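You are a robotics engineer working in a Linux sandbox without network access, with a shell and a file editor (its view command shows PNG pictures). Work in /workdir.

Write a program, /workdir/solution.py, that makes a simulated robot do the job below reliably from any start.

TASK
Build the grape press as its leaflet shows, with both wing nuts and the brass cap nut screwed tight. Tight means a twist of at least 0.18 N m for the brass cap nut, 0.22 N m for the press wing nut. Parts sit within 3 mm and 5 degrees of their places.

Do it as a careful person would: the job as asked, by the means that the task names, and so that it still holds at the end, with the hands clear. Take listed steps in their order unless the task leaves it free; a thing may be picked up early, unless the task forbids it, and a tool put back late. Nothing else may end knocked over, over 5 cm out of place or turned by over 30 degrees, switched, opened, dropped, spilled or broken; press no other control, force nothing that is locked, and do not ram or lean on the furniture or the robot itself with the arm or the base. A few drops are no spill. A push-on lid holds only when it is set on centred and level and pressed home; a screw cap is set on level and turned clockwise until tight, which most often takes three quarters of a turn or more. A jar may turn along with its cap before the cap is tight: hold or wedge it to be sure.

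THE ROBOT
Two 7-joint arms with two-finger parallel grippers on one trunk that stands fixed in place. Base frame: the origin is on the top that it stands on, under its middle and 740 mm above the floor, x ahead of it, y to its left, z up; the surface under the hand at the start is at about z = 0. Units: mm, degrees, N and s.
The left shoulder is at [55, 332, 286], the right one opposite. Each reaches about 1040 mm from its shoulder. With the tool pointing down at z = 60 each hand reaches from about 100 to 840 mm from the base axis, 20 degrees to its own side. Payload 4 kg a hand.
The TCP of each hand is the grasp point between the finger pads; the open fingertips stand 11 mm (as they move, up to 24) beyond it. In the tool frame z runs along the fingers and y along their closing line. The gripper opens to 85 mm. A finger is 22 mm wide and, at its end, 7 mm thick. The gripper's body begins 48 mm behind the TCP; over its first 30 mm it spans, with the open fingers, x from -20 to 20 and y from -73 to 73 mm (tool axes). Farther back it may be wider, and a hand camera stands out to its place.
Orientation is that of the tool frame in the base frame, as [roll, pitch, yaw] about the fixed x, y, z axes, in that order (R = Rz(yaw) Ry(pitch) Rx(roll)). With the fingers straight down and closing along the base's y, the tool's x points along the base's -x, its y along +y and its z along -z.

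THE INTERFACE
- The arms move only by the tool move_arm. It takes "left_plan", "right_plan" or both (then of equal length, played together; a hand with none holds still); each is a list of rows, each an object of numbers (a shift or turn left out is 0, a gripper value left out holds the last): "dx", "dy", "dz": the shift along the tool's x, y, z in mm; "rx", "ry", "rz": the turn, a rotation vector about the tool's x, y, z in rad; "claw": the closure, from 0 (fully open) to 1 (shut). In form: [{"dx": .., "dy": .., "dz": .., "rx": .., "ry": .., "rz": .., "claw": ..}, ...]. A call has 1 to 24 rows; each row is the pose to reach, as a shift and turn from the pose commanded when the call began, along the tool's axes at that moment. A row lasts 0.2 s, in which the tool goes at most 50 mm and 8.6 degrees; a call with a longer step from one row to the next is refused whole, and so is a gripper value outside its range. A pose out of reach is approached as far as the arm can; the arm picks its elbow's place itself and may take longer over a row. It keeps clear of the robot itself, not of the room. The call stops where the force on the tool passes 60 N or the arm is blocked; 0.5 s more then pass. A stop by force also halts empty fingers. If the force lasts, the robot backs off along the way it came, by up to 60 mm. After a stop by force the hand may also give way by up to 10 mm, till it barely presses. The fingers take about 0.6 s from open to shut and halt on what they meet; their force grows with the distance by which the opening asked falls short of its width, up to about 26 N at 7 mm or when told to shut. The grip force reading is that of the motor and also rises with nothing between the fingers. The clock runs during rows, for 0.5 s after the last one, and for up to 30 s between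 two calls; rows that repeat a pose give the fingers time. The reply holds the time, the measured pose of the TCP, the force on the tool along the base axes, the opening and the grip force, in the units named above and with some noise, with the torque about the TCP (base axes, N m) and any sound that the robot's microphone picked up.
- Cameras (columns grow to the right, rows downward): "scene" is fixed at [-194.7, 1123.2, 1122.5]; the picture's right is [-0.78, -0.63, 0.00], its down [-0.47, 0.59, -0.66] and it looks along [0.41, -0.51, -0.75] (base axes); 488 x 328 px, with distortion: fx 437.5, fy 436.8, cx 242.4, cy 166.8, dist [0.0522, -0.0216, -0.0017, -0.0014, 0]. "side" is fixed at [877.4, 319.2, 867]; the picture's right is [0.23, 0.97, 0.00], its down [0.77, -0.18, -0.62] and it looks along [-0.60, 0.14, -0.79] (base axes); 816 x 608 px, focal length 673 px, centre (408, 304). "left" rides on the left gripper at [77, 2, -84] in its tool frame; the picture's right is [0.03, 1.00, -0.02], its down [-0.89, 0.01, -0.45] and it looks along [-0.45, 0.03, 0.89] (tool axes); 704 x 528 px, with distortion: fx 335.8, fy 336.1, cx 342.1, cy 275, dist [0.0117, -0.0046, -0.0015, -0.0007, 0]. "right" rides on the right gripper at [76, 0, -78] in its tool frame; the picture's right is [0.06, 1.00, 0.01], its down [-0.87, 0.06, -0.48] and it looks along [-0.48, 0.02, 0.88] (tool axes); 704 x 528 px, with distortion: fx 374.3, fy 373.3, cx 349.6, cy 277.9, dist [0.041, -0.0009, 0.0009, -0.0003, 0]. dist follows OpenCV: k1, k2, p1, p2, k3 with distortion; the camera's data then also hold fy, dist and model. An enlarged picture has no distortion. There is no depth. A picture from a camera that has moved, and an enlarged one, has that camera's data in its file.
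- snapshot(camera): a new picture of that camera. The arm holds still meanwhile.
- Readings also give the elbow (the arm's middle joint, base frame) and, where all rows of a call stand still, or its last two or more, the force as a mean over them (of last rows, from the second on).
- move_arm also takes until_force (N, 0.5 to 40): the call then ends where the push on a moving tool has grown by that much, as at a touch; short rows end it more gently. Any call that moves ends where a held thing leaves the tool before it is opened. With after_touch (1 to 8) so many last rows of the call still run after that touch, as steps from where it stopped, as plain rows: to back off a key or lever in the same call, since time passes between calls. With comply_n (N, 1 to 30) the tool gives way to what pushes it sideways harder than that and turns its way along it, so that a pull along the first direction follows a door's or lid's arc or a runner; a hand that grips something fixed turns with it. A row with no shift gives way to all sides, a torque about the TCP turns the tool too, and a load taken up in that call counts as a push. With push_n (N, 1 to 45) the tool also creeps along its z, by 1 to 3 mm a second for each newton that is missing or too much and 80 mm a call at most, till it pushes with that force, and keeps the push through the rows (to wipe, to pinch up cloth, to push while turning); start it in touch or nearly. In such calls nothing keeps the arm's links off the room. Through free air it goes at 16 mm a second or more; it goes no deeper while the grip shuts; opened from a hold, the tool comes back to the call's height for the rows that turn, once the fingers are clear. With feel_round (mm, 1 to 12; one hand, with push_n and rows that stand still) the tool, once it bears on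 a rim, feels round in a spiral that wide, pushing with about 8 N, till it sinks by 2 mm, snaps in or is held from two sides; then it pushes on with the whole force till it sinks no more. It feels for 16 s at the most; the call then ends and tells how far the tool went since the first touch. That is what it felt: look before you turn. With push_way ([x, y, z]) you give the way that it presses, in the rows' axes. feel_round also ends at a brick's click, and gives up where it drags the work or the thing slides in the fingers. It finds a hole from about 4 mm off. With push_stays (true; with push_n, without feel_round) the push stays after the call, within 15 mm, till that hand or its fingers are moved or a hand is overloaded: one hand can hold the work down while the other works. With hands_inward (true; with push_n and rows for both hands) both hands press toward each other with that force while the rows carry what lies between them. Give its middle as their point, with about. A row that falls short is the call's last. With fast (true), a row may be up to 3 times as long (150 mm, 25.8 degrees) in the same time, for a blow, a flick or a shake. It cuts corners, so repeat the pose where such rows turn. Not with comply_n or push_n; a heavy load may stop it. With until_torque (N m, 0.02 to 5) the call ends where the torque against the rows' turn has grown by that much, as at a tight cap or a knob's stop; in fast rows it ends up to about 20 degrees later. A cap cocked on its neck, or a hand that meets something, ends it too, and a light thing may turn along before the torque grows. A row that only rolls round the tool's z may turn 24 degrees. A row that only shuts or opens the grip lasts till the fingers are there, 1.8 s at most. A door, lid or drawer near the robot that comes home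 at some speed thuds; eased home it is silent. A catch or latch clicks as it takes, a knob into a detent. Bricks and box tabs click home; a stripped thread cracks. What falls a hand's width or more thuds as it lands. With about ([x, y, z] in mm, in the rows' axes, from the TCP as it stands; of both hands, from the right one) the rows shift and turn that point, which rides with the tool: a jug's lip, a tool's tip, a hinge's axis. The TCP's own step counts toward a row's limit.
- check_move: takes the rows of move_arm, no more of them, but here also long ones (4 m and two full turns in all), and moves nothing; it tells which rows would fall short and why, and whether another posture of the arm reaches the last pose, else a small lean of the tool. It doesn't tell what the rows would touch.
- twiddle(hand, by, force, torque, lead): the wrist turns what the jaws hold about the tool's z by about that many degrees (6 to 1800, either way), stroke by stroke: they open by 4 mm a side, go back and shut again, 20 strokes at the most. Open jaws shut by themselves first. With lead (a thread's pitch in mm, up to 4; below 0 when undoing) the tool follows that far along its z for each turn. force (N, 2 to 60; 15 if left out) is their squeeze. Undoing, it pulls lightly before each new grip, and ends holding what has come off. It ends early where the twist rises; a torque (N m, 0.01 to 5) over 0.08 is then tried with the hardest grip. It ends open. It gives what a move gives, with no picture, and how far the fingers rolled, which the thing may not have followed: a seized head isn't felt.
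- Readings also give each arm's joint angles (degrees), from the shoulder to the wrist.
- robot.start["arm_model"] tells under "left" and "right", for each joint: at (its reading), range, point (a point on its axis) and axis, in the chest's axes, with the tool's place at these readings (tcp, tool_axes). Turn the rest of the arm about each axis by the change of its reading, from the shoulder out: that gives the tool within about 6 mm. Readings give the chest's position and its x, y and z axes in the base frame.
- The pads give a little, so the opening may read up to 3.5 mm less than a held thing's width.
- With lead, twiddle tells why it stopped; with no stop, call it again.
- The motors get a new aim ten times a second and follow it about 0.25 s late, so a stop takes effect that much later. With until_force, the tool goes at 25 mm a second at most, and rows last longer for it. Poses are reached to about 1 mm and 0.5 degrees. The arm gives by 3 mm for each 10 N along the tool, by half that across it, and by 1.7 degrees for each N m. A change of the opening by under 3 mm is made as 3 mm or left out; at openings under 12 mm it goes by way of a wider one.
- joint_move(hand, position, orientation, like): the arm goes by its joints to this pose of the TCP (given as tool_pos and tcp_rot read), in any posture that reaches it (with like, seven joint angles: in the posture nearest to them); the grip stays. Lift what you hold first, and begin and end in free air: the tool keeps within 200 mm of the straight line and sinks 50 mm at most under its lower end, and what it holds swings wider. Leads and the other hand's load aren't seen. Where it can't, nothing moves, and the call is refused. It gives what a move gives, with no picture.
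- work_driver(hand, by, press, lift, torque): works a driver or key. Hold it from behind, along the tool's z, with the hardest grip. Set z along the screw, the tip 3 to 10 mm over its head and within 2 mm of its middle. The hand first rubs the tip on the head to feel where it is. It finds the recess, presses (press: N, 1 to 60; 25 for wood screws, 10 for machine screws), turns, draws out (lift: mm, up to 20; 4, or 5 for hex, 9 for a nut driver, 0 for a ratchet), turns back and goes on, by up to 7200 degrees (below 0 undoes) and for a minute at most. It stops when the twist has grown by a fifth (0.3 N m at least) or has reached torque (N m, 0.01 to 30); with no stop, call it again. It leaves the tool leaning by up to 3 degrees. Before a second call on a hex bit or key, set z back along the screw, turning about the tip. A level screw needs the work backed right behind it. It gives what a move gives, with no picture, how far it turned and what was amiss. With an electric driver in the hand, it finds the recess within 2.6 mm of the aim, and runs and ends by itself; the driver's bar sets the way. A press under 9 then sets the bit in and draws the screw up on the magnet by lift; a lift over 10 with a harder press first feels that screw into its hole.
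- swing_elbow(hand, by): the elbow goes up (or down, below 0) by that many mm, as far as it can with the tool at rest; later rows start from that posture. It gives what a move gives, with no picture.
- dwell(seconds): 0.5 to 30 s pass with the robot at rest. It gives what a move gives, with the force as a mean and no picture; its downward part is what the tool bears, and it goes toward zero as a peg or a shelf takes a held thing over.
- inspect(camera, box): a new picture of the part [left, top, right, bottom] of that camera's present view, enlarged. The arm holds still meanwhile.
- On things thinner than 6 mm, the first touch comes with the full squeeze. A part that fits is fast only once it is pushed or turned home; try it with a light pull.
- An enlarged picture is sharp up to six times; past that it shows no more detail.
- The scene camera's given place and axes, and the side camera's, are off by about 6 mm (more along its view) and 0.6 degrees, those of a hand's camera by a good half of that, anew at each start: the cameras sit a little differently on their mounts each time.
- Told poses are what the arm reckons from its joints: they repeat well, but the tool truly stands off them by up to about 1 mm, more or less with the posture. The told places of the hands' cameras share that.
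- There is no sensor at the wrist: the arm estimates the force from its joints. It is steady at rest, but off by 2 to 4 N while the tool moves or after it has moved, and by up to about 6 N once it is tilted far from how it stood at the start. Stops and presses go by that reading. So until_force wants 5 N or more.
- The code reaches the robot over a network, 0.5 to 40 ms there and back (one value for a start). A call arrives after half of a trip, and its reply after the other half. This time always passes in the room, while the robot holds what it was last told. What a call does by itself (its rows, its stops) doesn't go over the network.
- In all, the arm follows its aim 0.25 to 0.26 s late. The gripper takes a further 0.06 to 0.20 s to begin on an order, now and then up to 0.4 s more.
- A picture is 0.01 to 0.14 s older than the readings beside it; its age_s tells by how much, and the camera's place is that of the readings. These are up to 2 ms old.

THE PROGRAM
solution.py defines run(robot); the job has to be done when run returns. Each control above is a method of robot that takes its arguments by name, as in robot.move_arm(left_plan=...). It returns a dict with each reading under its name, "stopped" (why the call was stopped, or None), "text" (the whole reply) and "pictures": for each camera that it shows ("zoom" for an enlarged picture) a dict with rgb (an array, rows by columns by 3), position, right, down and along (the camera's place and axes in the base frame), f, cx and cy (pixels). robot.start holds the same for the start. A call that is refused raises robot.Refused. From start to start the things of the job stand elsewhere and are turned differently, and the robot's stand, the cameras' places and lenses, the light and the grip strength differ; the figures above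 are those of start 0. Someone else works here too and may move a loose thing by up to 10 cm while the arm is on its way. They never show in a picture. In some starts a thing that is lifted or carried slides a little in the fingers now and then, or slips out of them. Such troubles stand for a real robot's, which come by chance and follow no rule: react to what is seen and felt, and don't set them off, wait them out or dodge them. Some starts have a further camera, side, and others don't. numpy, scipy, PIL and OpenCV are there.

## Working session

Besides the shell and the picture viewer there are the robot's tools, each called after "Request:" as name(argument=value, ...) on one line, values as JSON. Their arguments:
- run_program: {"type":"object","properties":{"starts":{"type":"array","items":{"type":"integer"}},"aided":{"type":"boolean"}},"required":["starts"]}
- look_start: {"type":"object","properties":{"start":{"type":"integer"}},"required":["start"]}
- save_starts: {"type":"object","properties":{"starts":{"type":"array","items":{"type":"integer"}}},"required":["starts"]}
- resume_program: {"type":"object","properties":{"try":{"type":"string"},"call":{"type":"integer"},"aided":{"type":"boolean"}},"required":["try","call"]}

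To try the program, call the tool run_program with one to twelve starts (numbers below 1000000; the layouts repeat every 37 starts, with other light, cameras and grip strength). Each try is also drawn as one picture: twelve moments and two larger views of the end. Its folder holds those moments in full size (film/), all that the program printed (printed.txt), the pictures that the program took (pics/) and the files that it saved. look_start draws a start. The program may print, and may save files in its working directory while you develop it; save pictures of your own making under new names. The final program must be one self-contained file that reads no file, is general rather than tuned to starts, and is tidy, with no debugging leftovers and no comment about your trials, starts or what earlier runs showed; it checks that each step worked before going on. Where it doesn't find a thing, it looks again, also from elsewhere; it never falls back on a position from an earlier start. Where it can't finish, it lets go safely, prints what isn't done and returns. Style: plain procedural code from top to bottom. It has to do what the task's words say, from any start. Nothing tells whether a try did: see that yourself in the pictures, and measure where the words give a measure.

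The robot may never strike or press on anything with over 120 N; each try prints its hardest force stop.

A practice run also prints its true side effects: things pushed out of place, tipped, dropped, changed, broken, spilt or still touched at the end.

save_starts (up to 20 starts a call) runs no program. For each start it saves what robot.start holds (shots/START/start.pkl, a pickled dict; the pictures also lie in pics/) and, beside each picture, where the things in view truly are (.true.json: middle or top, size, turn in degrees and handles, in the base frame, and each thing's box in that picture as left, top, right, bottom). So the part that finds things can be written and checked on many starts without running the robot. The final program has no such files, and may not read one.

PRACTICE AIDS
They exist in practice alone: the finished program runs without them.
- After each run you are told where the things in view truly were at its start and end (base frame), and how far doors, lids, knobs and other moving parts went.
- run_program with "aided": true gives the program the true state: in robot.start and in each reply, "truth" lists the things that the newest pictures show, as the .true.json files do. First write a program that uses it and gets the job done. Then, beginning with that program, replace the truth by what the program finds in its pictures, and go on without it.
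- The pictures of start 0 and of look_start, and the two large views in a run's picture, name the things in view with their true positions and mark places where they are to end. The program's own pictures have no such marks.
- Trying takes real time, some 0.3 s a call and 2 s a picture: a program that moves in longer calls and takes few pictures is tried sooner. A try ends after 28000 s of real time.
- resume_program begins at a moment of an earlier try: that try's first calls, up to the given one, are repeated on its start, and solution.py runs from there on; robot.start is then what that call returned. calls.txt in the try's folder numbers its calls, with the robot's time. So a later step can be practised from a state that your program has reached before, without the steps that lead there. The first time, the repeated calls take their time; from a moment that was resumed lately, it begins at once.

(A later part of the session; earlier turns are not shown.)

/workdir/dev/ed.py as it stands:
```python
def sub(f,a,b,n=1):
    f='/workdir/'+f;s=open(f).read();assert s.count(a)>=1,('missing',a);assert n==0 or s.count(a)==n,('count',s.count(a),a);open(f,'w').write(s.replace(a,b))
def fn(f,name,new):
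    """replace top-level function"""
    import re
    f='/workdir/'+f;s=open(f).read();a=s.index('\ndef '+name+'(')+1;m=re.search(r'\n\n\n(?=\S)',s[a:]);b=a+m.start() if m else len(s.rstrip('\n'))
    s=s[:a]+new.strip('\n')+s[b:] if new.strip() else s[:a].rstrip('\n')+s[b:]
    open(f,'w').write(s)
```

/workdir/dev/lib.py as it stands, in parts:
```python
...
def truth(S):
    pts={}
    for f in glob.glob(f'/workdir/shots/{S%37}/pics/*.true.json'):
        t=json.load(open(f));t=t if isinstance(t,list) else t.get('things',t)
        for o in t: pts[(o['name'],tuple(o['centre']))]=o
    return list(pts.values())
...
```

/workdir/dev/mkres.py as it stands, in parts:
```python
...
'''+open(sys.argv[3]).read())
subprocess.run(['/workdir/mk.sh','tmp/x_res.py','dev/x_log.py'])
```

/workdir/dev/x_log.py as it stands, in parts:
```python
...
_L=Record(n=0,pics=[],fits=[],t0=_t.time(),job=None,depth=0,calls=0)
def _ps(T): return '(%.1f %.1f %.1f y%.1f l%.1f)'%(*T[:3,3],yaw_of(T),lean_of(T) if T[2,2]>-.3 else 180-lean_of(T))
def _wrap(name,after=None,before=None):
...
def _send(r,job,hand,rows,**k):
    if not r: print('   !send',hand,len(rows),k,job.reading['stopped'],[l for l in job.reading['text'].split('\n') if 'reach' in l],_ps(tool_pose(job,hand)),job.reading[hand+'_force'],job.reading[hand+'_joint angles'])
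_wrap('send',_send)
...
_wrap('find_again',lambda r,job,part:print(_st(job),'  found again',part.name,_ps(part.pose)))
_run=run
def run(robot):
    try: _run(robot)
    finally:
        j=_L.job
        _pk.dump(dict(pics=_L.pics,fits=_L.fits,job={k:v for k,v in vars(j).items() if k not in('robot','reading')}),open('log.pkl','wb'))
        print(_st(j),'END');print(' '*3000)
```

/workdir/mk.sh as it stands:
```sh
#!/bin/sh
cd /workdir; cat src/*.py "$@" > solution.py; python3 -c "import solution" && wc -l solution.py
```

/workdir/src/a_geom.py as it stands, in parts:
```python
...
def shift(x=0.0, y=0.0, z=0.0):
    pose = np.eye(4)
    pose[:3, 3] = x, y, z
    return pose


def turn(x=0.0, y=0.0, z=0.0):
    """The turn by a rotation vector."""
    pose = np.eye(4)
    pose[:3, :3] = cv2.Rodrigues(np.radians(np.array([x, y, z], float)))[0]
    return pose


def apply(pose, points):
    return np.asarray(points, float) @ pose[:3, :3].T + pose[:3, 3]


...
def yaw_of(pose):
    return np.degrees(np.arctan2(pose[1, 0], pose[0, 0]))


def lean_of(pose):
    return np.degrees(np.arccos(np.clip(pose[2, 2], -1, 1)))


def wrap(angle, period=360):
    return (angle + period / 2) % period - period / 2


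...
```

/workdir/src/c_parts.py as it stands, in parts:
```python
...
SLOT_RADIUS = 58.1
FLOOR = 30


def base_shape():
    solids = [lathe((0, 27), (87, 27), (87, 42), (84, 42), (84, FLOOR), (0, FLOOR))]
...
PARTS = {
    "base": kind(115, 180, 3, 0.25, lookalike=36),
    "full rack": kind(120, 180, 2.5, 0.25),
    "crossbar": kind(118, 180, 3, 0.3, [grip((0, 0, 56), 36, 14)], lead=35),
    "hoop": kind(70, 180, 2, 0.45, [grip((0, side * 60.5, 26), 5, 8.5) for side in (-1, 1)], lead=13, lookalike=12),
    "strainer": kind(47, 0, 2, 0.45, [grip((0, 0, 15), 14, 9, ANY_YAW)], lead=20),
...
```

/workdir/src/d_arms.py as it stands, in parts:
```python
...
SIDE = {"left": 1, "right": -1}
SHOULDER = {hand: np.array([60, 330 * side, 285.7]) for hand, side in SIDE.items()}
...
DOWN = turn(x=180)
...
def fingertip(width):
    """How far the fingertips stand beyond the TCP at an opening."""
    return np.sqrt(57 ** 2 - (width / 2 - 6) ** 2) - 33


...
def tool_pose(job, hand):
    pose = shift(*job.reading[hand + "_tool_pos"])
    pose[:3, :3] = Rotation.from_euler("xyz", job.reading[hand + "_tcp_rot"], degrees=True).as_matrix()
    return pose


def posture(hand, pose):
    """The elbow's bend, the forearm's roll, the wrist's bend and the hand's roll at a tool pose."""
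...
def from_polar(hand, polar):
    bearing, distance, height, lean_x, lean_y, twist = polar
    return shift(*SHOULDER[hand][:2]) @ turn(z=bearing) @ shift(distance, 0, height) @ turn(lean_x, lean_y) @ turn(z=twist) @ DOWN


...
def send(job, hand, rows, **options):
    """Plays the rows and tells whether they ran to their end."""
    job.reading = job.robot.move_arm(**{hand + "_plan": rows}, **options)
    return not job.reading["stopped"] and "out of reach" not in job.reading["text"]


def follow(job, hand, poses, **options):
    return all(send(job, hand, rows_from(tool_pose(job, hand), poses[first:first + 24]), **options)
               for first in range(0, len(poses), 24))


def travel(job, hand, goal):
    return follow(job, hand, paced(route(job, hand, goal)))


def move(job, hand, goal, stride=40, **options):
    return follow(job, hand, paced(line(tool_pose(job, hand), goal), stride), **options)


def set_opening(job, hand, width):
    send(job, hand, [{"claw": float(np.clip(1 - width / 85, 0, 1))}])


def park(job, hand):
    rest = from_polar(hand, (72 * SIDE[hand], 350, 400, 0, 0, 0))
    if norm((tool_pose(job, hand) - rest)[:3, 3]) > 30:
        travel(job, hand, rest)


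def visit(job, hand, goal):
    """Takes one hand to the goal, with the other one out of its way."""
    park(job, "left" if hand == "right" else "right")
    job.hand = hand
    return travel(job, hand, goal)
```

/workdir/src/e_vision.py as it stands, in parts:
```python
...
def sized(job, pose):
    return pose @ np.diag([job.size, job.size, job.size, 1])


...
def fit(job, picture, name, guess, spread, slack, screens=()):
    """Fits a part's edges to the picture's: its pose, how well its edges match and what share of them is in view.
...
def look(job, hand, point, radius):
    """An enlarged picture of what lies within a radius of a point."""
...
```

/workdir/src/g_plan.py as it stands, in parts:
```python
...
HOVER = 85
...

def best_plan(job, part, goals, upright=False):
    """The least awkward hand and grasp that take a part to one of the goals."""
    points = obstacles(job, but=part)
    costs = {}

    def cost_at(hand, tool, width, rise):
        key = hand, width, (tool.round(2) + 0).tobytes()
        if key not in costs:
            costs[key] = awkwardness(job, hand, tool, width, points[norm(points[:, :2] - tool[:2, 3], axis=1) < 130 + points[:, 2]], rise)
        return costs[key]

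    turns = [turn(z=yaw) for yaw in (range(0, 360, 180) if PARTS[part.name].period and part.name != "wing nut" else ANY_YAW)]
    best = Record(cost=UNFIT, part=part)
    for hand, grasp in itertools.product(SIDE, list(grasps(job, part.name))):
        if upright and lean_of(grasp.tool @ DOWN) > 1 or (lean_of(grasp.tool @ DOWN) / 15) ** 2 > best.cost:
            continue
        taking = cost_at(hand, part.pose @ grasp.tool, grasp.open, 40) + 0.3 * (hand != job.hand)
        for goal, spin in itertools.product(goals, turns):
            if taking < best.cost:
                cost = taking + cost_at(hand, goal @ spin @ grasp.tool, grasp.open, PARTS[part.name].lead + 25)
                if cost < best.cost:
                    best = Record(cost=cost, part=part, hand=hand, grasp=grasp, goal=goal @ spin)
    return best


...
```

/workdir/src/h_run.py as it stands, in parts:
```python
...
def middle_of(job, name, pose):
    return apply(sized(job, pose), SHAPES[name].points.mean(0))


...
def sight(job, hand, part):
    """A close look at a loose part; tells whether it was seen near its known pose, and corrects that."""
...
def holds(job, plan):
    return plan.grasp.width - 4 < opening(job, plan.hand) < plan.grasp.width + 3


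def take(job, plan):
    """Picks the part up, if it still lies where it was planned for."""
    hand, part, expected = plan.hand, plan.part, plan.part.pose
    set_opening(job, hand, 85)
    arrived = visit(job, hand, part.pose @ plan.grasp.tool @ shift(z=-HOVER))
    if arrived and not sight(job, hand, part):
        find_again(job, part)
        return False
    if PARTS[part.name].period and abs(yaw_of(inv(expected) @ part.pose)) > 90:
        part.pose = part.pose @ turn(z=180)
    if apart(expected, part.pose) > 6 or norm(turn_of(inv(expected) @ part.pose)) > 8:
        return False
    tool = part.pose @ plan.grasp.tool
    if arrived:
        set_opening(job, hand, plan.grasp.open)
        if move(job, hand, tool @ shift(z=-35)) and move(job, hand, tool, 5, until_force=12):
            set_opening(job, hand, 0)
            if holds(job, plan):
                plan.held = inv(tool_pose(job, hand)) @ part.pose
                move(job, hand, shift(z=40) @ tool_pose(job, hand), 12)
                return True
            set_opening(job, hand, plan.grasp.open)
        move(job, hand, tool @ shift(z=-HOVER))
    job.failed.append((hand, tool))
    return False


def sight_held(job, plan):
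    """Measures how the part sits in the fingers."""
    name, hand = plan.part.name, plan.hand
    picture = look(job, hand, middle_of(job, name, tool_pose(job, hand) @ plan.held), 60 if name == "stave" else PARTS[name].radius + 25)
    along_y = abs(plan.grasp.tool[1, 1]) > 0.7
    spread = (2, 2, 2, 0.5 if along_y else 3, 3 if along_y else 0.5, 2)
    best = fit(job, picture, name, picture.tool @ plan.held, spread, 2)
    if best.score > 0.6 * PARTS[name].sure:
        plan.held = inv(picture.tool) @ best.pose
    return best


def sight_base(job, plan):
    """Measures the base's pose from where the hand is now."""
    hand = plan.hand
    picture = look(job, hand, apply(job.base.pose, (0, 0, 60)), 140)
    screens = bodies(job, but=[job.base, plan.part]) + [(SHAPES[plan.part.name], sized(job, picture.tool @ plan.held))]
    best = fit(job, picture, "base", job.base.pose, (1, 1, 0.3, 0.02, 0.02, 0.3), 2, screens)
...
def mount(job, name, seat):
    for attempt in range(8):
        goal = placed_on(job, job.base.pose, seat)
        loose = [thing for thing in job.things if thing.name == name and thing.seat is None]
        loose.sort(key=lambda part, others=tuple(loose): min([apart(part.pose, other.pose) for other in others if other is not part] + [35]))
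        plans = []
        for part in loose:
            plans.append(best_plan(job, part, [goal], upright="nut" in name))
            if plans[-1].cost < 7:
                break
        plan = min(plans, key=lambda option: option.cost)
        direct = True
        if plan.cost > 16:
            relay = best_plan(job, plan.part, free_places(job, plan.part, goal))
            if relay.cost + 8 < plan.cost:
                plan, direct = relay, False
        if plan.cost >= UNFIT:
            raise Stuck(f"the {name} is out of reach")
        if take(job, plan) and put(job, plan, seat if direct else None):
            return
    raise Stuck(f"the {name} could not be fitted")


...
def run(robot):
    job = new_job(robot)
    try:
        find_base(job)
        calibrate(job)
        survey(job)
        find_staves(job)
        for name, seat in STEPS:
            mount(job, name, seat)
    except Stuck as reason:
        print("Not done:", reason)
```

View /workdir/tmp/m.png

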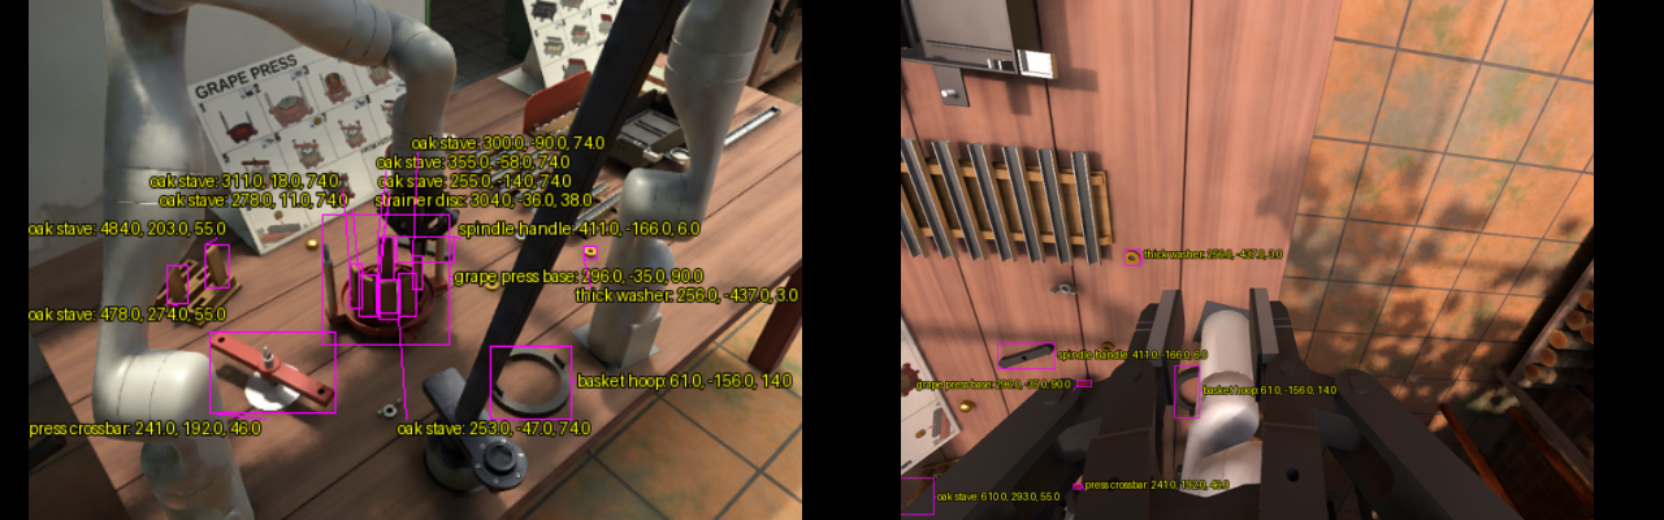

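```bash
cd /workdir && cat > tmp/ed1.py <<'E'
exec(open('/workdir/dev/ed.py').read())
F='src/h_run.py'
sub(F,'''                move(job, hand, shift(z=40) @ tool_pose(job, hand), 12)
                return True
''','''                move(job, hand, shift(z=40) @ tool_pose(job, hand), 12)
                return holds(job, plan)
''')
sub(F,'''    set_opening(job, hand, 85)
    arrived = visit(job, hand, part.pose @ plan.grasp.tool @ shift(z=-HOVER))
''','''    arrived = visit(job, hand, part.pose @ plan.grasp.tool @ shift(z=-HOVER))
    set_opening(job, hand, 85)
''')
fn(F,'sight_held','''
def sight_held(job, plan):
    """Measures how the part sits in the fingers; it may have slid along the pads and swung between them."""
    name, hand = plan.part.name, plan.hand
    picture = look(job, hand, middle_of(job, name, tool_pose(job, hand) @ plan.held), 60 if name == "stave" else PARTS[name].radius + 25)
    firm = 2 if name == "hoop" else 0.5
    spread = (2, 2, 2, *((firm, 3) if abs(plan.grasp.tool[1, 1]) > 0.7 else (3, firm)), 2)
    best = fit(job, picture, name, picture.tool @ plan.held, spread, 2)
    if best.score < PARTS[name].sure + 0.15:
        pinch = shift(z=fingertip(plan.grasp.width) - 6)
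        for x, z, angle in itertools.product((-5, 0, 5), (0, 5, 10), (-16, -8, 0, 8, 16)):
            slid = fit(job, picture, name, picture.tool @ pinch @ shift(x, 0, z) @ turn(y=angle) @ inv(pinch) @ plan.held, spread, 2)
            if slid.score > best.score + 0.03:
                best = slid
    if best.score > 0.6 * PARTS[name].sure:
        plan.held = inv(picture.tool) @ best.pose
''')
fn(F,'put','''
def lower(job, plan, goal):
    """Lowers the held part till it bears on something, eases off, and tells how far it stays above the goal."""
    hand, tool = plan.hand, goal @ inv(plan.held)
    if move(job, hand, shift(z=PARTS[plan.part.name].lead * job.size + 5) @ tool, 12):
        if move(job, hand, shift(z=-1.5) @ tool, 3, until_force=12):
            here = tool_pose(job, hand)
            follow(job, hand, [shift(z=here[2, 3] - tool[2, 3] + 1.5) @ here])
    return tool_pose(job, hand)[2, 3] - tool[2, 3]


def screw_wing_nut(job, plan):
    """Turns the held wing nut down by half turns. It is tight when the torque rises with its wings against the pads."""
    hand, nut = plan.hand, plan.part
    turned, strokes = 0, 0
    while turned < 9 * 360 and strokes < 30:
        start = tool_pose(job, hand)
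        room = min(180, 168 - job.reading[hand + "_joint angles"][6] * SIDE[hand] * ROLL_SIGN)
        rows = [{"rz": float(np.radians(angle)), "dz": float(STUD_PITCH * angle / 360)} for angle in np.linspace(0, room, 25)[1:]]
        ran = send(job, hand, rows, about=plan.held[:3, 3].tolist(), until_torque=0.6, **({} if strokes else {"push_n": 6}))
        turned, strokes = turned + room, strokes + 1
        held = tool_pose(job, hand) @ plan.held
        if not ran:
            move(job, hand, held @ turn(z=4) @ inv(plan.held))
        set_opening(job, hand, 62)
        picture = look(job, hand, held[:3, 3], 45)
        best = max((fit(job, picture, nut.name, held @ turn(z=lag), (2, 2, 2, 1, 1, 8), 2) for lag in range(0, 50, 12)),
                   key=lambda sighting: sighting.score)
        print("   stroke", strokes, round(room), ran, "score %.2f" % best.score, (inv(job.base.pose) @ best.pose)[:3, 3] / job.size, "lag %.1f lean %.1f" % (yaw_of(inv(held) @ best.pose), lean_of(best.pose)))
        if best.score < PARTS[nut.name].sure:
            return False
        nut.pose = best.pose
        if not ran and yaw_of(inv(held) @ nut.pose) > 24:
            return True
        held = shift(*held[:2, 3], nut.pose[2, 3]) @ turn(z=yaw_of(held))
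        back = yaw_of(inv(held) @ nut.pose)
        if job.reading[hand + "_joint angles"][6] * SIDE[hand] * ROLL_SIGN - back - 180 > -168:
            back += 180
        follow(job, hand, [held @ turn(z=angle) @ inv(plan.held) for angle in np.linspace(0, back, 12)], fast=True)
        move(job, hand, held @ turn(z=back) @ inv(plan.held))
        set_opening(job, hand, 0)
    return False


def screw_cap_nut(job, plan):
    for _ in range(8):
        job.reading = job.robot.twiddle(hand=plan.hand, by=1080, force=20, torque=0.35, lead=1.0)
        print(_ps(tool_pose(job, plan.hand)), job.reading["stopped"], [l for l in job.reading["text"].split("\\n") if not l.startswith(("left_", "right_", "chest"))])
        picture = look(job, plan.hand, (tool_pose(job, plan.hand) @ plan.held)[:3, 3], 45)
        best = fit(job, picture, "cap nut", picture.tool @ plan.held, (2, 2, 2, 1, 1, 1), 2)
        print("   cap %.2f" % best.score, (inv(job.base.pose) @ best.pose)[:3, 3] / job.size)
        if job.reading["stopped"]:
            return True
    return False


def put(job, plan, seat):
    hand, part = plan.hand, plan.part
    facts = PARTS[part.name]
    offset = inv(job.base.pose) @ plan.goal
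    above = shift(z=facts.lead * job.size + 25)
    travel(job, hand, above @ plan.goal @ inv(plan.held))
    for attempt in range(3):
        if attempt:
            move(job, hand, above @ goal @ inv(plan.held), 12)
        if not holds(job, plan):
            return False
        sight_held(job, plan)
        if seat is not None:
            sight_base(job, plan)
        goal = job.base.pose @ offset
        short = lower(job, plan, goal)
        print("   short", round(short, 1), (tool_pose(job, hand) - goal @ inv(plan.held))[:2, 3], job.reading[hand + "_force"])
        if short < 3 + (facts.lead - 3) * job.size * ("nut" in part.name and seat is not None) + 2 * (part.name == "hoop"):
            break
    if "nut" in part.name and seat is not None:
        job.plan = plan
        print("   tight", (screw_wing_nut if part.name == "wing nut" else screw_cap_nut)(job, plan))
    else:
        set_opening(job, hand, plan.grasp.open)
    move(job, hand, tool_pose(job, hand) @ shift(z=-HOVER), 25)
    if part.name == "wing nut":
        goal = goal @ turn(z=yaw_of(inv(goal) @ part.pose) * (seat is not None))
    part.pose = goal
    part.seat = None if seat is None else inv(sized(job, job.base.pose)) @ sized(job, goal)
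    sight(job, hand, part)
    return seat is not None
''')
sub(F,'''        print("Not done:", reason)
''','''        print("Not done:", reason)
    for hand in sorted(SIDE, key=lambda hand: hand != job.hand):
        park(job, hand)
''')
sub('src/c_parts.py','FLOOR = 30\n','FLOOR = 30\nSTUD_PITCH = 1.5\nROLL_SIGN = 1\n')
sub('src/c_parts.py','5, 8.5) for side','5, 7) for side')
G='src/g_plan.py'
sub(G,'''                cost = taking + cost_at(hand, goal @ spin @ grasp.tool, grasp.open, PARTS[part.name].lead + 25)
''','''                cost = taking + max(cost_at(hand, goal @ spin @ turn(z=-angle) @ grasp.tool, grasp.open, PARTS[part.name].lead + 25)
                                    for angle in range(0, 181 if screwed else 1, 60))
''')
sub(G,'upright=False','screwed=False');sub(G,'if upright and','if screwed and');sub(F,'upright=','screwed=')
X='dev/x_log.py'
sub(X,'_run=run\ndef run(robot):\n    try: _run(robot)','''_L.snaps=[];_L.moves=[];_L.sounds=[]
def _dump(j): return {k:v for k,v in vars(j).items() if k not in('robot','reading')}
def _snap(job,name,*a): print('#%d call %d %s'%(len(_L.snaps),_L.calls,name));_L.snaps.append((_L.calls,_pk.dumps(_dump(job))))
_wrap('mount',None,_snap)
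_wrap('screw_cap_nut',None,lambda job,plan:_snap(job,'screw cap'))
_wrap('follow',lambda r,job,hand,poses,**k:_L.moves.append((hand,len(poses),k,r,_L.from_,poses[-1],tool_pose(job,hand),job.reading[hand+'_force'],_L.n)),lambda job,hand,poses,**k:setattr(_L,'from_',tool_pose(job,hand)))
class _R:
    def __init__(s,r): s.r=r;s.start=r.start;s.Refused=r.Refused
    def __getattr__(s,n):
        f=getattr(s.r,n)
        def g(**k):
            _L.calls+=1;o=f(**k)
            for l in o['text'].split('\\n'):
                if 'sound' in l or 'thud' in l or 'crack' in l or 'microph' in l: print('   ~call',_L.calls,l)
            return o
        return g
_run=run
def run(robot):
    try: _run(_R(robot))''')
sub(X,"job={k:v for k,v in vars(j).items() if k not in('robot','reading')})","job=_dump(j),snaps=_L.snaps,moves=_L.moves,calls=_L.calls)")
sub(X,"k,job.reading['stopped'],","list(k),(job.reading['stopped'] or '').split(';')[0][:90],")
E
python3 tmp/ed1.py && python3 - <<'E'
exec(open('/workdir/dev/lib.py').read())
for h in SIDE:
    T=from_polar(h,(0,500,200,0,0,0));print(h,posture(h,T),posture(h,T@turn(z=30)))
T=shift(371.5,61.2,245.8)@turn(z=-180)@DOWN;print(posture('right',T),128.4)
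T=shift(423.6,117.9,205.2)@turn(z=98.5)@DOWN;print(posture('left',T),-132.1)
# reach of posts for all layouts
for S in range(37):
    b=[o for o in truth(S) if 'base' in o['name']][0]
    if S==0: print(b)
    yaw=b.get('turn',b.get('yaw'));c=np.array(b['centre']);B=shift(c[0],c[1],0)@turn(z=yaw);B=B@shift(0,10.3,0)
    out=[]
    for p in ((102,0,212),(-102,0,212),(0,0,236)):
        P=apply(B,p);d={h:norm(P[:2]-SHOULDER[h][:2]) for h in SIDE}
        out.append('%4.0f %4.0f c%4.0f'%(d['left'],d['right'],norm(P[:2])))
    print(S,B[:2,3].round(),*out,sep=' | ')
E
```

```text
left [84.76 -0.   64.21  0.  ] [84.76 -0.   64.21 30.  ]
right [84.76 -0.   64.21  0.  ] [84.76 -0.   64.21 30.  ]
[  79.8     0.     71.53 -128.53] 128.4
[ 100.07    0.     58.71 -128.76] -132.1
{'name': 'grape press base', 'centre': [265.0, 442.0, 90.0], 'size': [213.0, 181.0, 181.0], 'yaw': -70.0, 'tilt': 0, 'foot_top_z': [0.0, 180.0], 'box': [-29, 182, 235, 377]}
0 | [275. 446.] |  250  724 c 467 |  277  890 c 592 |  244  805 c 523
1 | [374.  36.] |  461  381 c 324 |  423  583 c 445 |  430  482 c 375
2 | [318.  27.] |  473  355 c 315 |  338  532 c 355 |  398  440 c 319
3 | [306. -36.] |  524  304 c 326 |  369  472 c 324 |  441  383 c 308
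4 | [355.  51.] |  498  433 c 389 |  320  546 c 356 |  406  482 c 358
5 | [ 455. -108.] |  621  364 c 441 |  576  547 c 515 |  590  454 c 468
6 | [351. -24.] |  545  361 c 380 |  380  497 c 353 |  459  422 c 352
7 | [320. -67.] |  576  348 c 397 |  374  417 c 278 |  474  370 c 327
8 | [304.  58.] |  446  375 c 306 |  299  548 c 345 |  366  458 c 310
9 | [172. 560.] |  170  796 c 489 |  350  998 c 684 |  256  897 c 586
10 | [ 283. -118.] |  562  211 c 309 |  454  407 c 337 |  501  307 c 307
11 | [402. 325.] |  348  645 c 451 |  366  835 c 594 |  342  739 c 517
12 | [412. 309.] |  326  628 c 426 |  405  832 c 609 |  353  730 c 515
13 | [392. 443.] |  338  751 c 524 |  391  934 c 668 |  351  841 c 591
14 | [376. 121.] |  388  449 c 319 |  397  653 c 481 |  379  551 c 395
15 | [338. 380.] |  379  787 c 567 |  191  751 c 465 |  282  763 c 509
16 | [390.   8.] |  537  404 c 400 |  398  551 c 407 |  461  472 c 390
17 | [304. -93.] |  579  279 c 361 |  403  418 c 304 |  488  340 c 318
18 | [230. -70.] |  392  282 c 140 |  495  365 c 341 |  435  310 c 240
19 | [301.  82.] |  412  382 c 280 |  301  575 c 370 |  346  477 c 312
20 | [357. 118.] |  438  462 c 367 |  309  621 c 412 |  365  538 c 376
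21 | [231. -52.] |  516  251 c 284 |  325  413 c 230 |  419  326 c 237
22 | [294. -11.] |  500  318 c 314 |  336  483 c 310 |  414  396 c 295
23 | [379.  -7.] |  523  368 c 366 |  421  546 c 417 |  464  454 c 379
24 | [290.  10.] |  372  339 c 193 |  439  493 c 390 |  394  410 c 290
25 | [378.  -0.] |  540  396 c 397 |  388  533 c 386 |  459  458 c 378
26 | [185. 560.] |  318  912 c 623 |  238  898 c 573 |  262  899 c 590
27 | [302. -34.] |  471  474 c 398 |  427  298 c 219 |  438  382 c 304
28 | [341. 247.] |  283  540 c 328 |  335  743 c 517 |  293  641 c 421
29 | [289. 341.] |  253  616 c 381 |  249  804 c 525 |  230  709 c 447
30 | [284.  77.] |  317  566 c 371 |  386  362 c 236 |  338  464 c 294
31 | [240. -52.] |  473  397 c 345 |  391  287 c 148 |  422  331 c 245
32 | [338.  47.] |  461  378 c 321 |  351  563 c 388 |  397  468 c 341
33 | [206. -16.] |  476  306 c 281 |  276  408 c 163 |  376  346 c 206
34 | [336.   3.] |  520  378 c 370 |  341  502 c 331 |  428  433 c 336
35 | [366.  40.] |  503  414 c 380 |  352  557 c 384 |  422  480 c 368
36 | [263.  84.] |  228  475 c 218 |  415  469 c 355 |  319  461 c 276
```

```bash
cd /workdir && cat > tmp/ed2.py <<'E'
exec(open('/workdir/dev/ed.py').read())
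F='src/h_run.py'
fn(F,'screw_wing_nut','''
def screw_wing_nut(job, plan):
    """Turns the held wing nut down by half turns. It is tight when the torque rises with its wings against the pads."""
    hand, nut = plan.hand, plan.part
    first, begin = tool_pose(job, hand) @ plan.held, 0
    for stroke in range(24):
        angles = np.linspace(0, min(180, 225 - begin), 25)[1:]
        rows = [{"rz": float(np.radians(angle)), "dz": float(STUD_PITCH * angle / 360)} for angle in angles]
        ran = send(job, hand, rows, about=plan.held[:3, 3].tolist(), until_torque=0.6, **({} if stroke else {"push_n": 6}))
        print("   stroke", stroke, round(begin), ran, job.reading[hand + "_torque"][2], end=" ")
        set_opening(job, hand, 62)
        held = tool_pose(job, hand) @ plan.held
        picture = look(job, hand, held[:3, 3], 45)
        best = max((fit(job, picture, nut.name, held @ turn(z=lag), (2, 2, 2, 1, 1, 8), 2) for lag in range(0, 50, 12)),
                   key=lambda sighting: sighting.score)
        print("score %.2f" % best.score, (inv(job.base.pose) @ best.pose)[:3, 3] / job.size, "lag %.1f lean %.1f" % (yaw_of(inv(held) @ best.pose), lean_of(best.pose)))
        if best.score < PARTS[nut.name].sure:
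            return False
        nut.pose = best.pose
        if not ran and yaw_of(inv(held) @ nut.pose) > 24:
            return True
        first = shift(*first[:2, 3], nut.pose[2, 3]) @ turn(z=yaw_of(first))
        now, begin = wrap(yaw_of(inv(held) @ first) - 105) + 105, wrap(yaw_of(inv(nut.pose) @ first) - 75, 180) + 75
        way_back = [first @ turn(z=-angle) @ inv(plan.held) for angle in np.linspace(now, begin, 12)]
        follow(job, hand, way_back, fast=True)
        follow(job, hand, way_back[-1:])
        set_opening(job, hand, 0)
    return False
''')
sub('src/c_parts.py','ROLL_SIGN = 1\n','')
sub('src/g_plan.py','range(0, 181 if screwed else 1, 60)','range(0, 211 if screwed else 1, 42)')
E
python3 tmp/ed2.py && ./mk.sh dev/x_log.py && cat > dev/p.sh <<'E'
#!/bin/sh
# dev/p.sh RUN [pattern]
grep -v '^ *$' /workdir/runs/$1/printed.txt | cut -c1-${W:-170}
E
chmod +x dev/p.sh
```

```text
1240 solution.py
```

Request:
run_program(starts=[3,5,9,18])

```text
start 3: the program ran to its end; ended at 853 s after 482 calls; force stops 0; side effects: none; picture: runs/016_start3/film.png
truly, at the start (base frame, mm): grape press base middle [296.0, -35.0, 90.0], turned -96.0 degrees; strainer disc middle [530.0, -290.0, 10.0], turned -76.0 degrees; oak stave middle [447.0, 252.0, 55.0], turned -52.0 degrees; oak stave middle [479.0, 275.0, 55.0], turned -57.0 degrees; oak stave middle [511.0, 298.0, 55.0], turned 126.0 degrees; oak stave middle [558.0, 329.0, 55.0], turned 126.0 degrees; oak stave middle [575.0, 344.0, 55.0], turned 126.0 degrees; oak stave middle [483.0, 201.0, 55.0], turned 126.0 degrees; oak stave middle [515.0, 225.0, 55.0], turned 126.0 degrees; oak stave middle [547.0, 248.0, 55.0], turned 126.0 degrees; oak stave middle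 [579.0, 271.0, 55.0], turned 126.0 degrees; oak stave middle [611.0, 294.0, 55.0], turned 126.0 degrees; basket hoop middle [61.0, -156.0, 14.0], turned 180.0 degrees; press crossbar middle [241.0, 192.0, 46.0], turned -149.0 degrees; spindle handle middle [411.0, -166.0, 6.0], turned -142.0 degrees; thick washer middle [256.0, -437.0, 3.0], turned -169.0 degrees
truly, at the end (base frame, mm): grape press base middle [296.0, -35.0, 90.0], turned -96.0 degrees; strainer disc middle [306.0, -35.0, 38.0], turned -52.0 degrees; oak stave middle [252.0, -47.0, 74.0], turned 102.0 degrees; oak stave middle [341.0, 5.0, 74.0], turned -42.0 degrees; oak stave middle [256.0, -14.0, 74.0], turned -113.0 degrees; oak stave middle [311.0, 19.0, 74.0], turned -6.0 degrees; oak stave middle [271.0, -74.0, 74.0], turned 138.0 degrees; oak stave middle [358.0, -24.0, 74.0], turned 102.0 degrees; oak stave middle [277.0, 9.0, 75.0], turned 31.0 degrees; oak stave middle [355.0, -58.0, 74.0], turned 66.0 degrees; oak stave middle [300.0, -88.0, 74.0], turned 174.0 degrees; oak stave middle [332.0, -81.0, 74.0], turned -150.0 degrees; basket hoop middle [307.0, -36.0, 126.0], turned 84.0 degrees; press crossbar middle [306.0, -35.0, 154.0], turned -96.0 degrees; spindle handle middle [411.0, -166.0, 6.0], turned -142.0 degrees; thick washer middle [314.0, 59.0, 168.0], turned 148.0 degrees

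start 5: the program ran to its end; ended at 1128 s after 562 calls; force stops 0; side effects: none; picture: runs/016_start5/film.png
truly, at the start (base frame, mm): grape press base middle [447.0, -102.0, 94.0], turned -125.0 degrees; strainer disc middle [656.0, -200.0, 9.0], turned -160.0 degrees; oak stave middle [332.0, 158.0, 57.0], turned -78.0 degrees; oak stave middle [291.0, 150.0, 57.0], turned 105.0 degrees; oak stave middle [250.0, 142.0, 57.0], turned -77.0 degrees; oak stave middle [210.0, 133.0, 57.0], turned -78.0 degrees; oak stave middle [169.0, 125.0, 57.0], turned -78.0 degrees; oak stave middle [318.0, 222.0, 57.0], turned -78.0 degrees; oak stave middle [278.0, 214.0, 57.0], turned -78.0 degrees; oak stave middle [237.0, 205.0, 57.0], turned -78.0 degrees; oak stave middle [196.0, 197.0, 57.0], turned -78.0 degrees; oak stave middle [156.0, 189.0, 57.0], turned -78.0 degrees; basket hoop middle [663.0, 102.0, 14.0], turned 3.0 degrees; press crossbar middle [196.0, -136.0, 47.0], turned -72.0 degrees; spindle handle middle [446.0, 142.0, 4.0], turned -150.0 degrees; thick washer middle [635.0, -16.0, 1.0], turned -108.0 degrees
truly, at the end (base frame, mm): grape press base middle [447.0, -102.0, 94.0], turned -125.0 degrees; strainer disc middle [457.0, -107.0, 39.0], turned -165.0 degrees; oak stave middle [422.0, -154.0, 76.0], turned -35.0 degrees; oak stave middle [508.0, -125.0, 76.0], turned -107.0 degrees; oak stave middle [488.0, -153.0, 76.0], turned -143.0 degrees; oak stave middle [456.0, -165.0, 76.0], turned -180.0 degrees; oak stave middle [510.0, -89.0, 76.0], turned -71.0 degrees; oak stave middle [421.0, -62.0, 76.0], turned -142.0 degrees; oak stave middle [400.0, -91.0, 76.0], turned -107.0 degrees; oak stave middle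 [455.0, -51.0, 76.0], turned -179.0 degrees; oak stave middle [401.0, -127.0, 76.0], turned 109.0 degrees; oak stave middle [488.0, -61.0, 76.0], turned -35.0 degrees; basket hoop middle [455.0, -106.0, 129.0], turned 58.0 degrees; press crossbar middle [456.0, -107.0, 161.0], turned 54.0 degrees; spindle handle middle [455.0, -107.0, 196.0], turned -125.0 degrees; thick washer middle [514.0, -25.0, 175.0], turned 107.0 degrees

start 9: the program ran to its end; ended at 935 s after 492 calls; force stops 0; side effects: none; picture: runs/016_start9/film.png
truly, at the start (base frame, mm): grape press base middle [162.0, 560.0, 94.0], turned -90.0 degrees; strainer disc middle [-18.0, 439.0, 10.0], turned 155.0 degrees; oak stave middle [-10.0, 800.0, 57.0], turned -84.0 degrees; oak stave middle [31.0, 802.0, 57.0], turned 93.0 degrees; oak stave middle [90.0, 805.0, 57.0], turned 92.0 degrees; oak stave middle [114.0, 806.0, 57.0], turned 93.0 degrees; oak stave middle [155.0, 808.0, 57.0], turned 93.0 degrees; oak stave middle [-7.0, 735.0, 57.0], turned -85.0 degrees; oak stave middle [34.0, 737.0, 57.0], turned 93.0 degrees; oak stave middle [75.0, 739.0, 57.0], turned 93.0 degrees; oak stave middle [117.0, 741.0, 57.0], turned 93.0 degrees; oak stave middle [158.0, 743.0, 57.0], turned 93.0 degrees; basket hoop middle [373.0, 376.0, 14.0], turned -66.0 degrees; press crossbar middle [293.0, 793.0, 48.0], turned -66.0 degrees; spindle handle middle [348.0, 627.0, 5.0], turned -178.0 degrees; thick washer middle [160.0, 340.0, 2.0], turned -106.0 degrees
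truly, at the end (base frame, mm): grape press base middle [162.0, 560.0, 94.0], turned -91.0 degrees; strainer disc middle [174.0, 560.0, 40.0], turned 25.0 degrees; oak stave middle [138.0, 515.0, 77.0], turned -37.0 degrees; oak stave middle [205.0, 514.0, 77.0], turned 35.0 degrees; oak stave middle [118.0, 543.0, 77.0], turned 108.0 degrees; oak stave middle [171.0, 503.0, 77.0], turned 0.0 degrees; oak stave middle [205.0, 605.0, 77.0], turned -37.0 degrees; oak stave middle [173.0, 617.0, 77.0], turned -2.0 degrees; oak stave middle [225.0, 542.0, 77.0], turned 72.0 degrees; oak stave middle [119.0, 578.0, 77.0], turned 71.0 degrees; oak stave middle [225.0, 576.0, 77.0], turned -73.0 degrees; oak stave middle [139.0, 607.0, 77.0], turned 35.0 degrees; basket hoop middle [169.0, 559.0, 129.0], turned -92.0 degrees; press crossbar middle [172.0, 559.0, 161.0], turned 89.0 degrees; spindle handle middle [348.0, 627.0, 5.0], turned -178.0 degrees; thick washer middle [174.0, 660.0, 175.0], turned 44.0 degrees

start 18: the program ran to its end; ended at 668 s after 370 calls; force stops 0; side effects: none; picture: runs/016_start18/film.png
truly, at the start (base frame, mm): grape press base middle [231.0, -60.0, 94.0], turned 172.0 degrees; strainer disc middle [288.0, -215.0, 10.0], turned -106.0 degrees; oak stave middle [100.0, 192.0, 57.0], turned 108.0 degrees; oak stave middle [139.0, 205.0, 57.0], turned 108.0 degrees; oak stave middle [179.0, 217.0, 57.0], turned 108.0 degrees; oak stave middle [218.0, 230.0, 57.0], turned 108.0 degrees; oak stave middle [275.0, 246.0, 57.0], turned 106.0 degrees; oak stave middle [120.0, 130.0, 57.0], turned 108.0 degrees; oak stave middle [159.0, 143.0, 57.0], turned -72.0 degrees; oak stave middle [198.0, 155.0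, 57.0], turned 111.0 degrees; oak stave middle [238.0, 168.0, 57.0], turned 105.0 degrees; oak stave middle [277.0, 180.0, 57.0], turned -71.0 degrees; basket hoop middle [465.0, -314.0, 14.0], turned -125.0 degrees; press crossbar middle [258.0, 343.0, 48.0], turned 172.0 degrees; spindle handle middle [426.0, -36.0, 5.0], turned -112.0 degrees; thick washer middle [457.0, -123.0, 2.0], turned -31.0 degrees
truly, at the end (base frame, mm): grape press base middle [231.0, -60.0, 94.0], turned 172.0 degrees; strainer disc middle [230.0, -72.0, 39.0], turned -172.0 degrees; oak stave middle [286.0, -78.0, 76.0], turned -98.0 degrees; oak stave middle [205.0, -122.0, 76.0], turned 154.0 degrees; oak stave middle [190.0, -33.0, 77.0], turned 46.0 degrees; oak stave middle [179.0, -97.0, 76.0], turned 119.0 degrees; oak stave middle [278.0, -44.0, 77.0], turned -61.0 degrees; oak stave middle [173.0, -63.0, 77.0], turned 82.0 degrees; oak stave middle [253.0, -21.0, 77.0], turned 154.0 degrees; oak stave middle [219.0, -17.0, 77.0], turned 11.0 degrees; oak stave middle [239.0, -127.0, 76.0], turned 11.0 degrees; oak stave middle [270.0, -111.0, 77.0], turned 46.0 degrees; basket hoop middle [230.0, -77.0, 132.0], turned -9.0 degrees; press crossbar middle [230.0, -70.0, 160.0], turned 172.0 degrees; spindle handle middle [426.0, -36.0, 5.0], turned -112.0 degrees; thick washer middle [329.0, -84.0, 175.0], turned 11.0 degrees
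```

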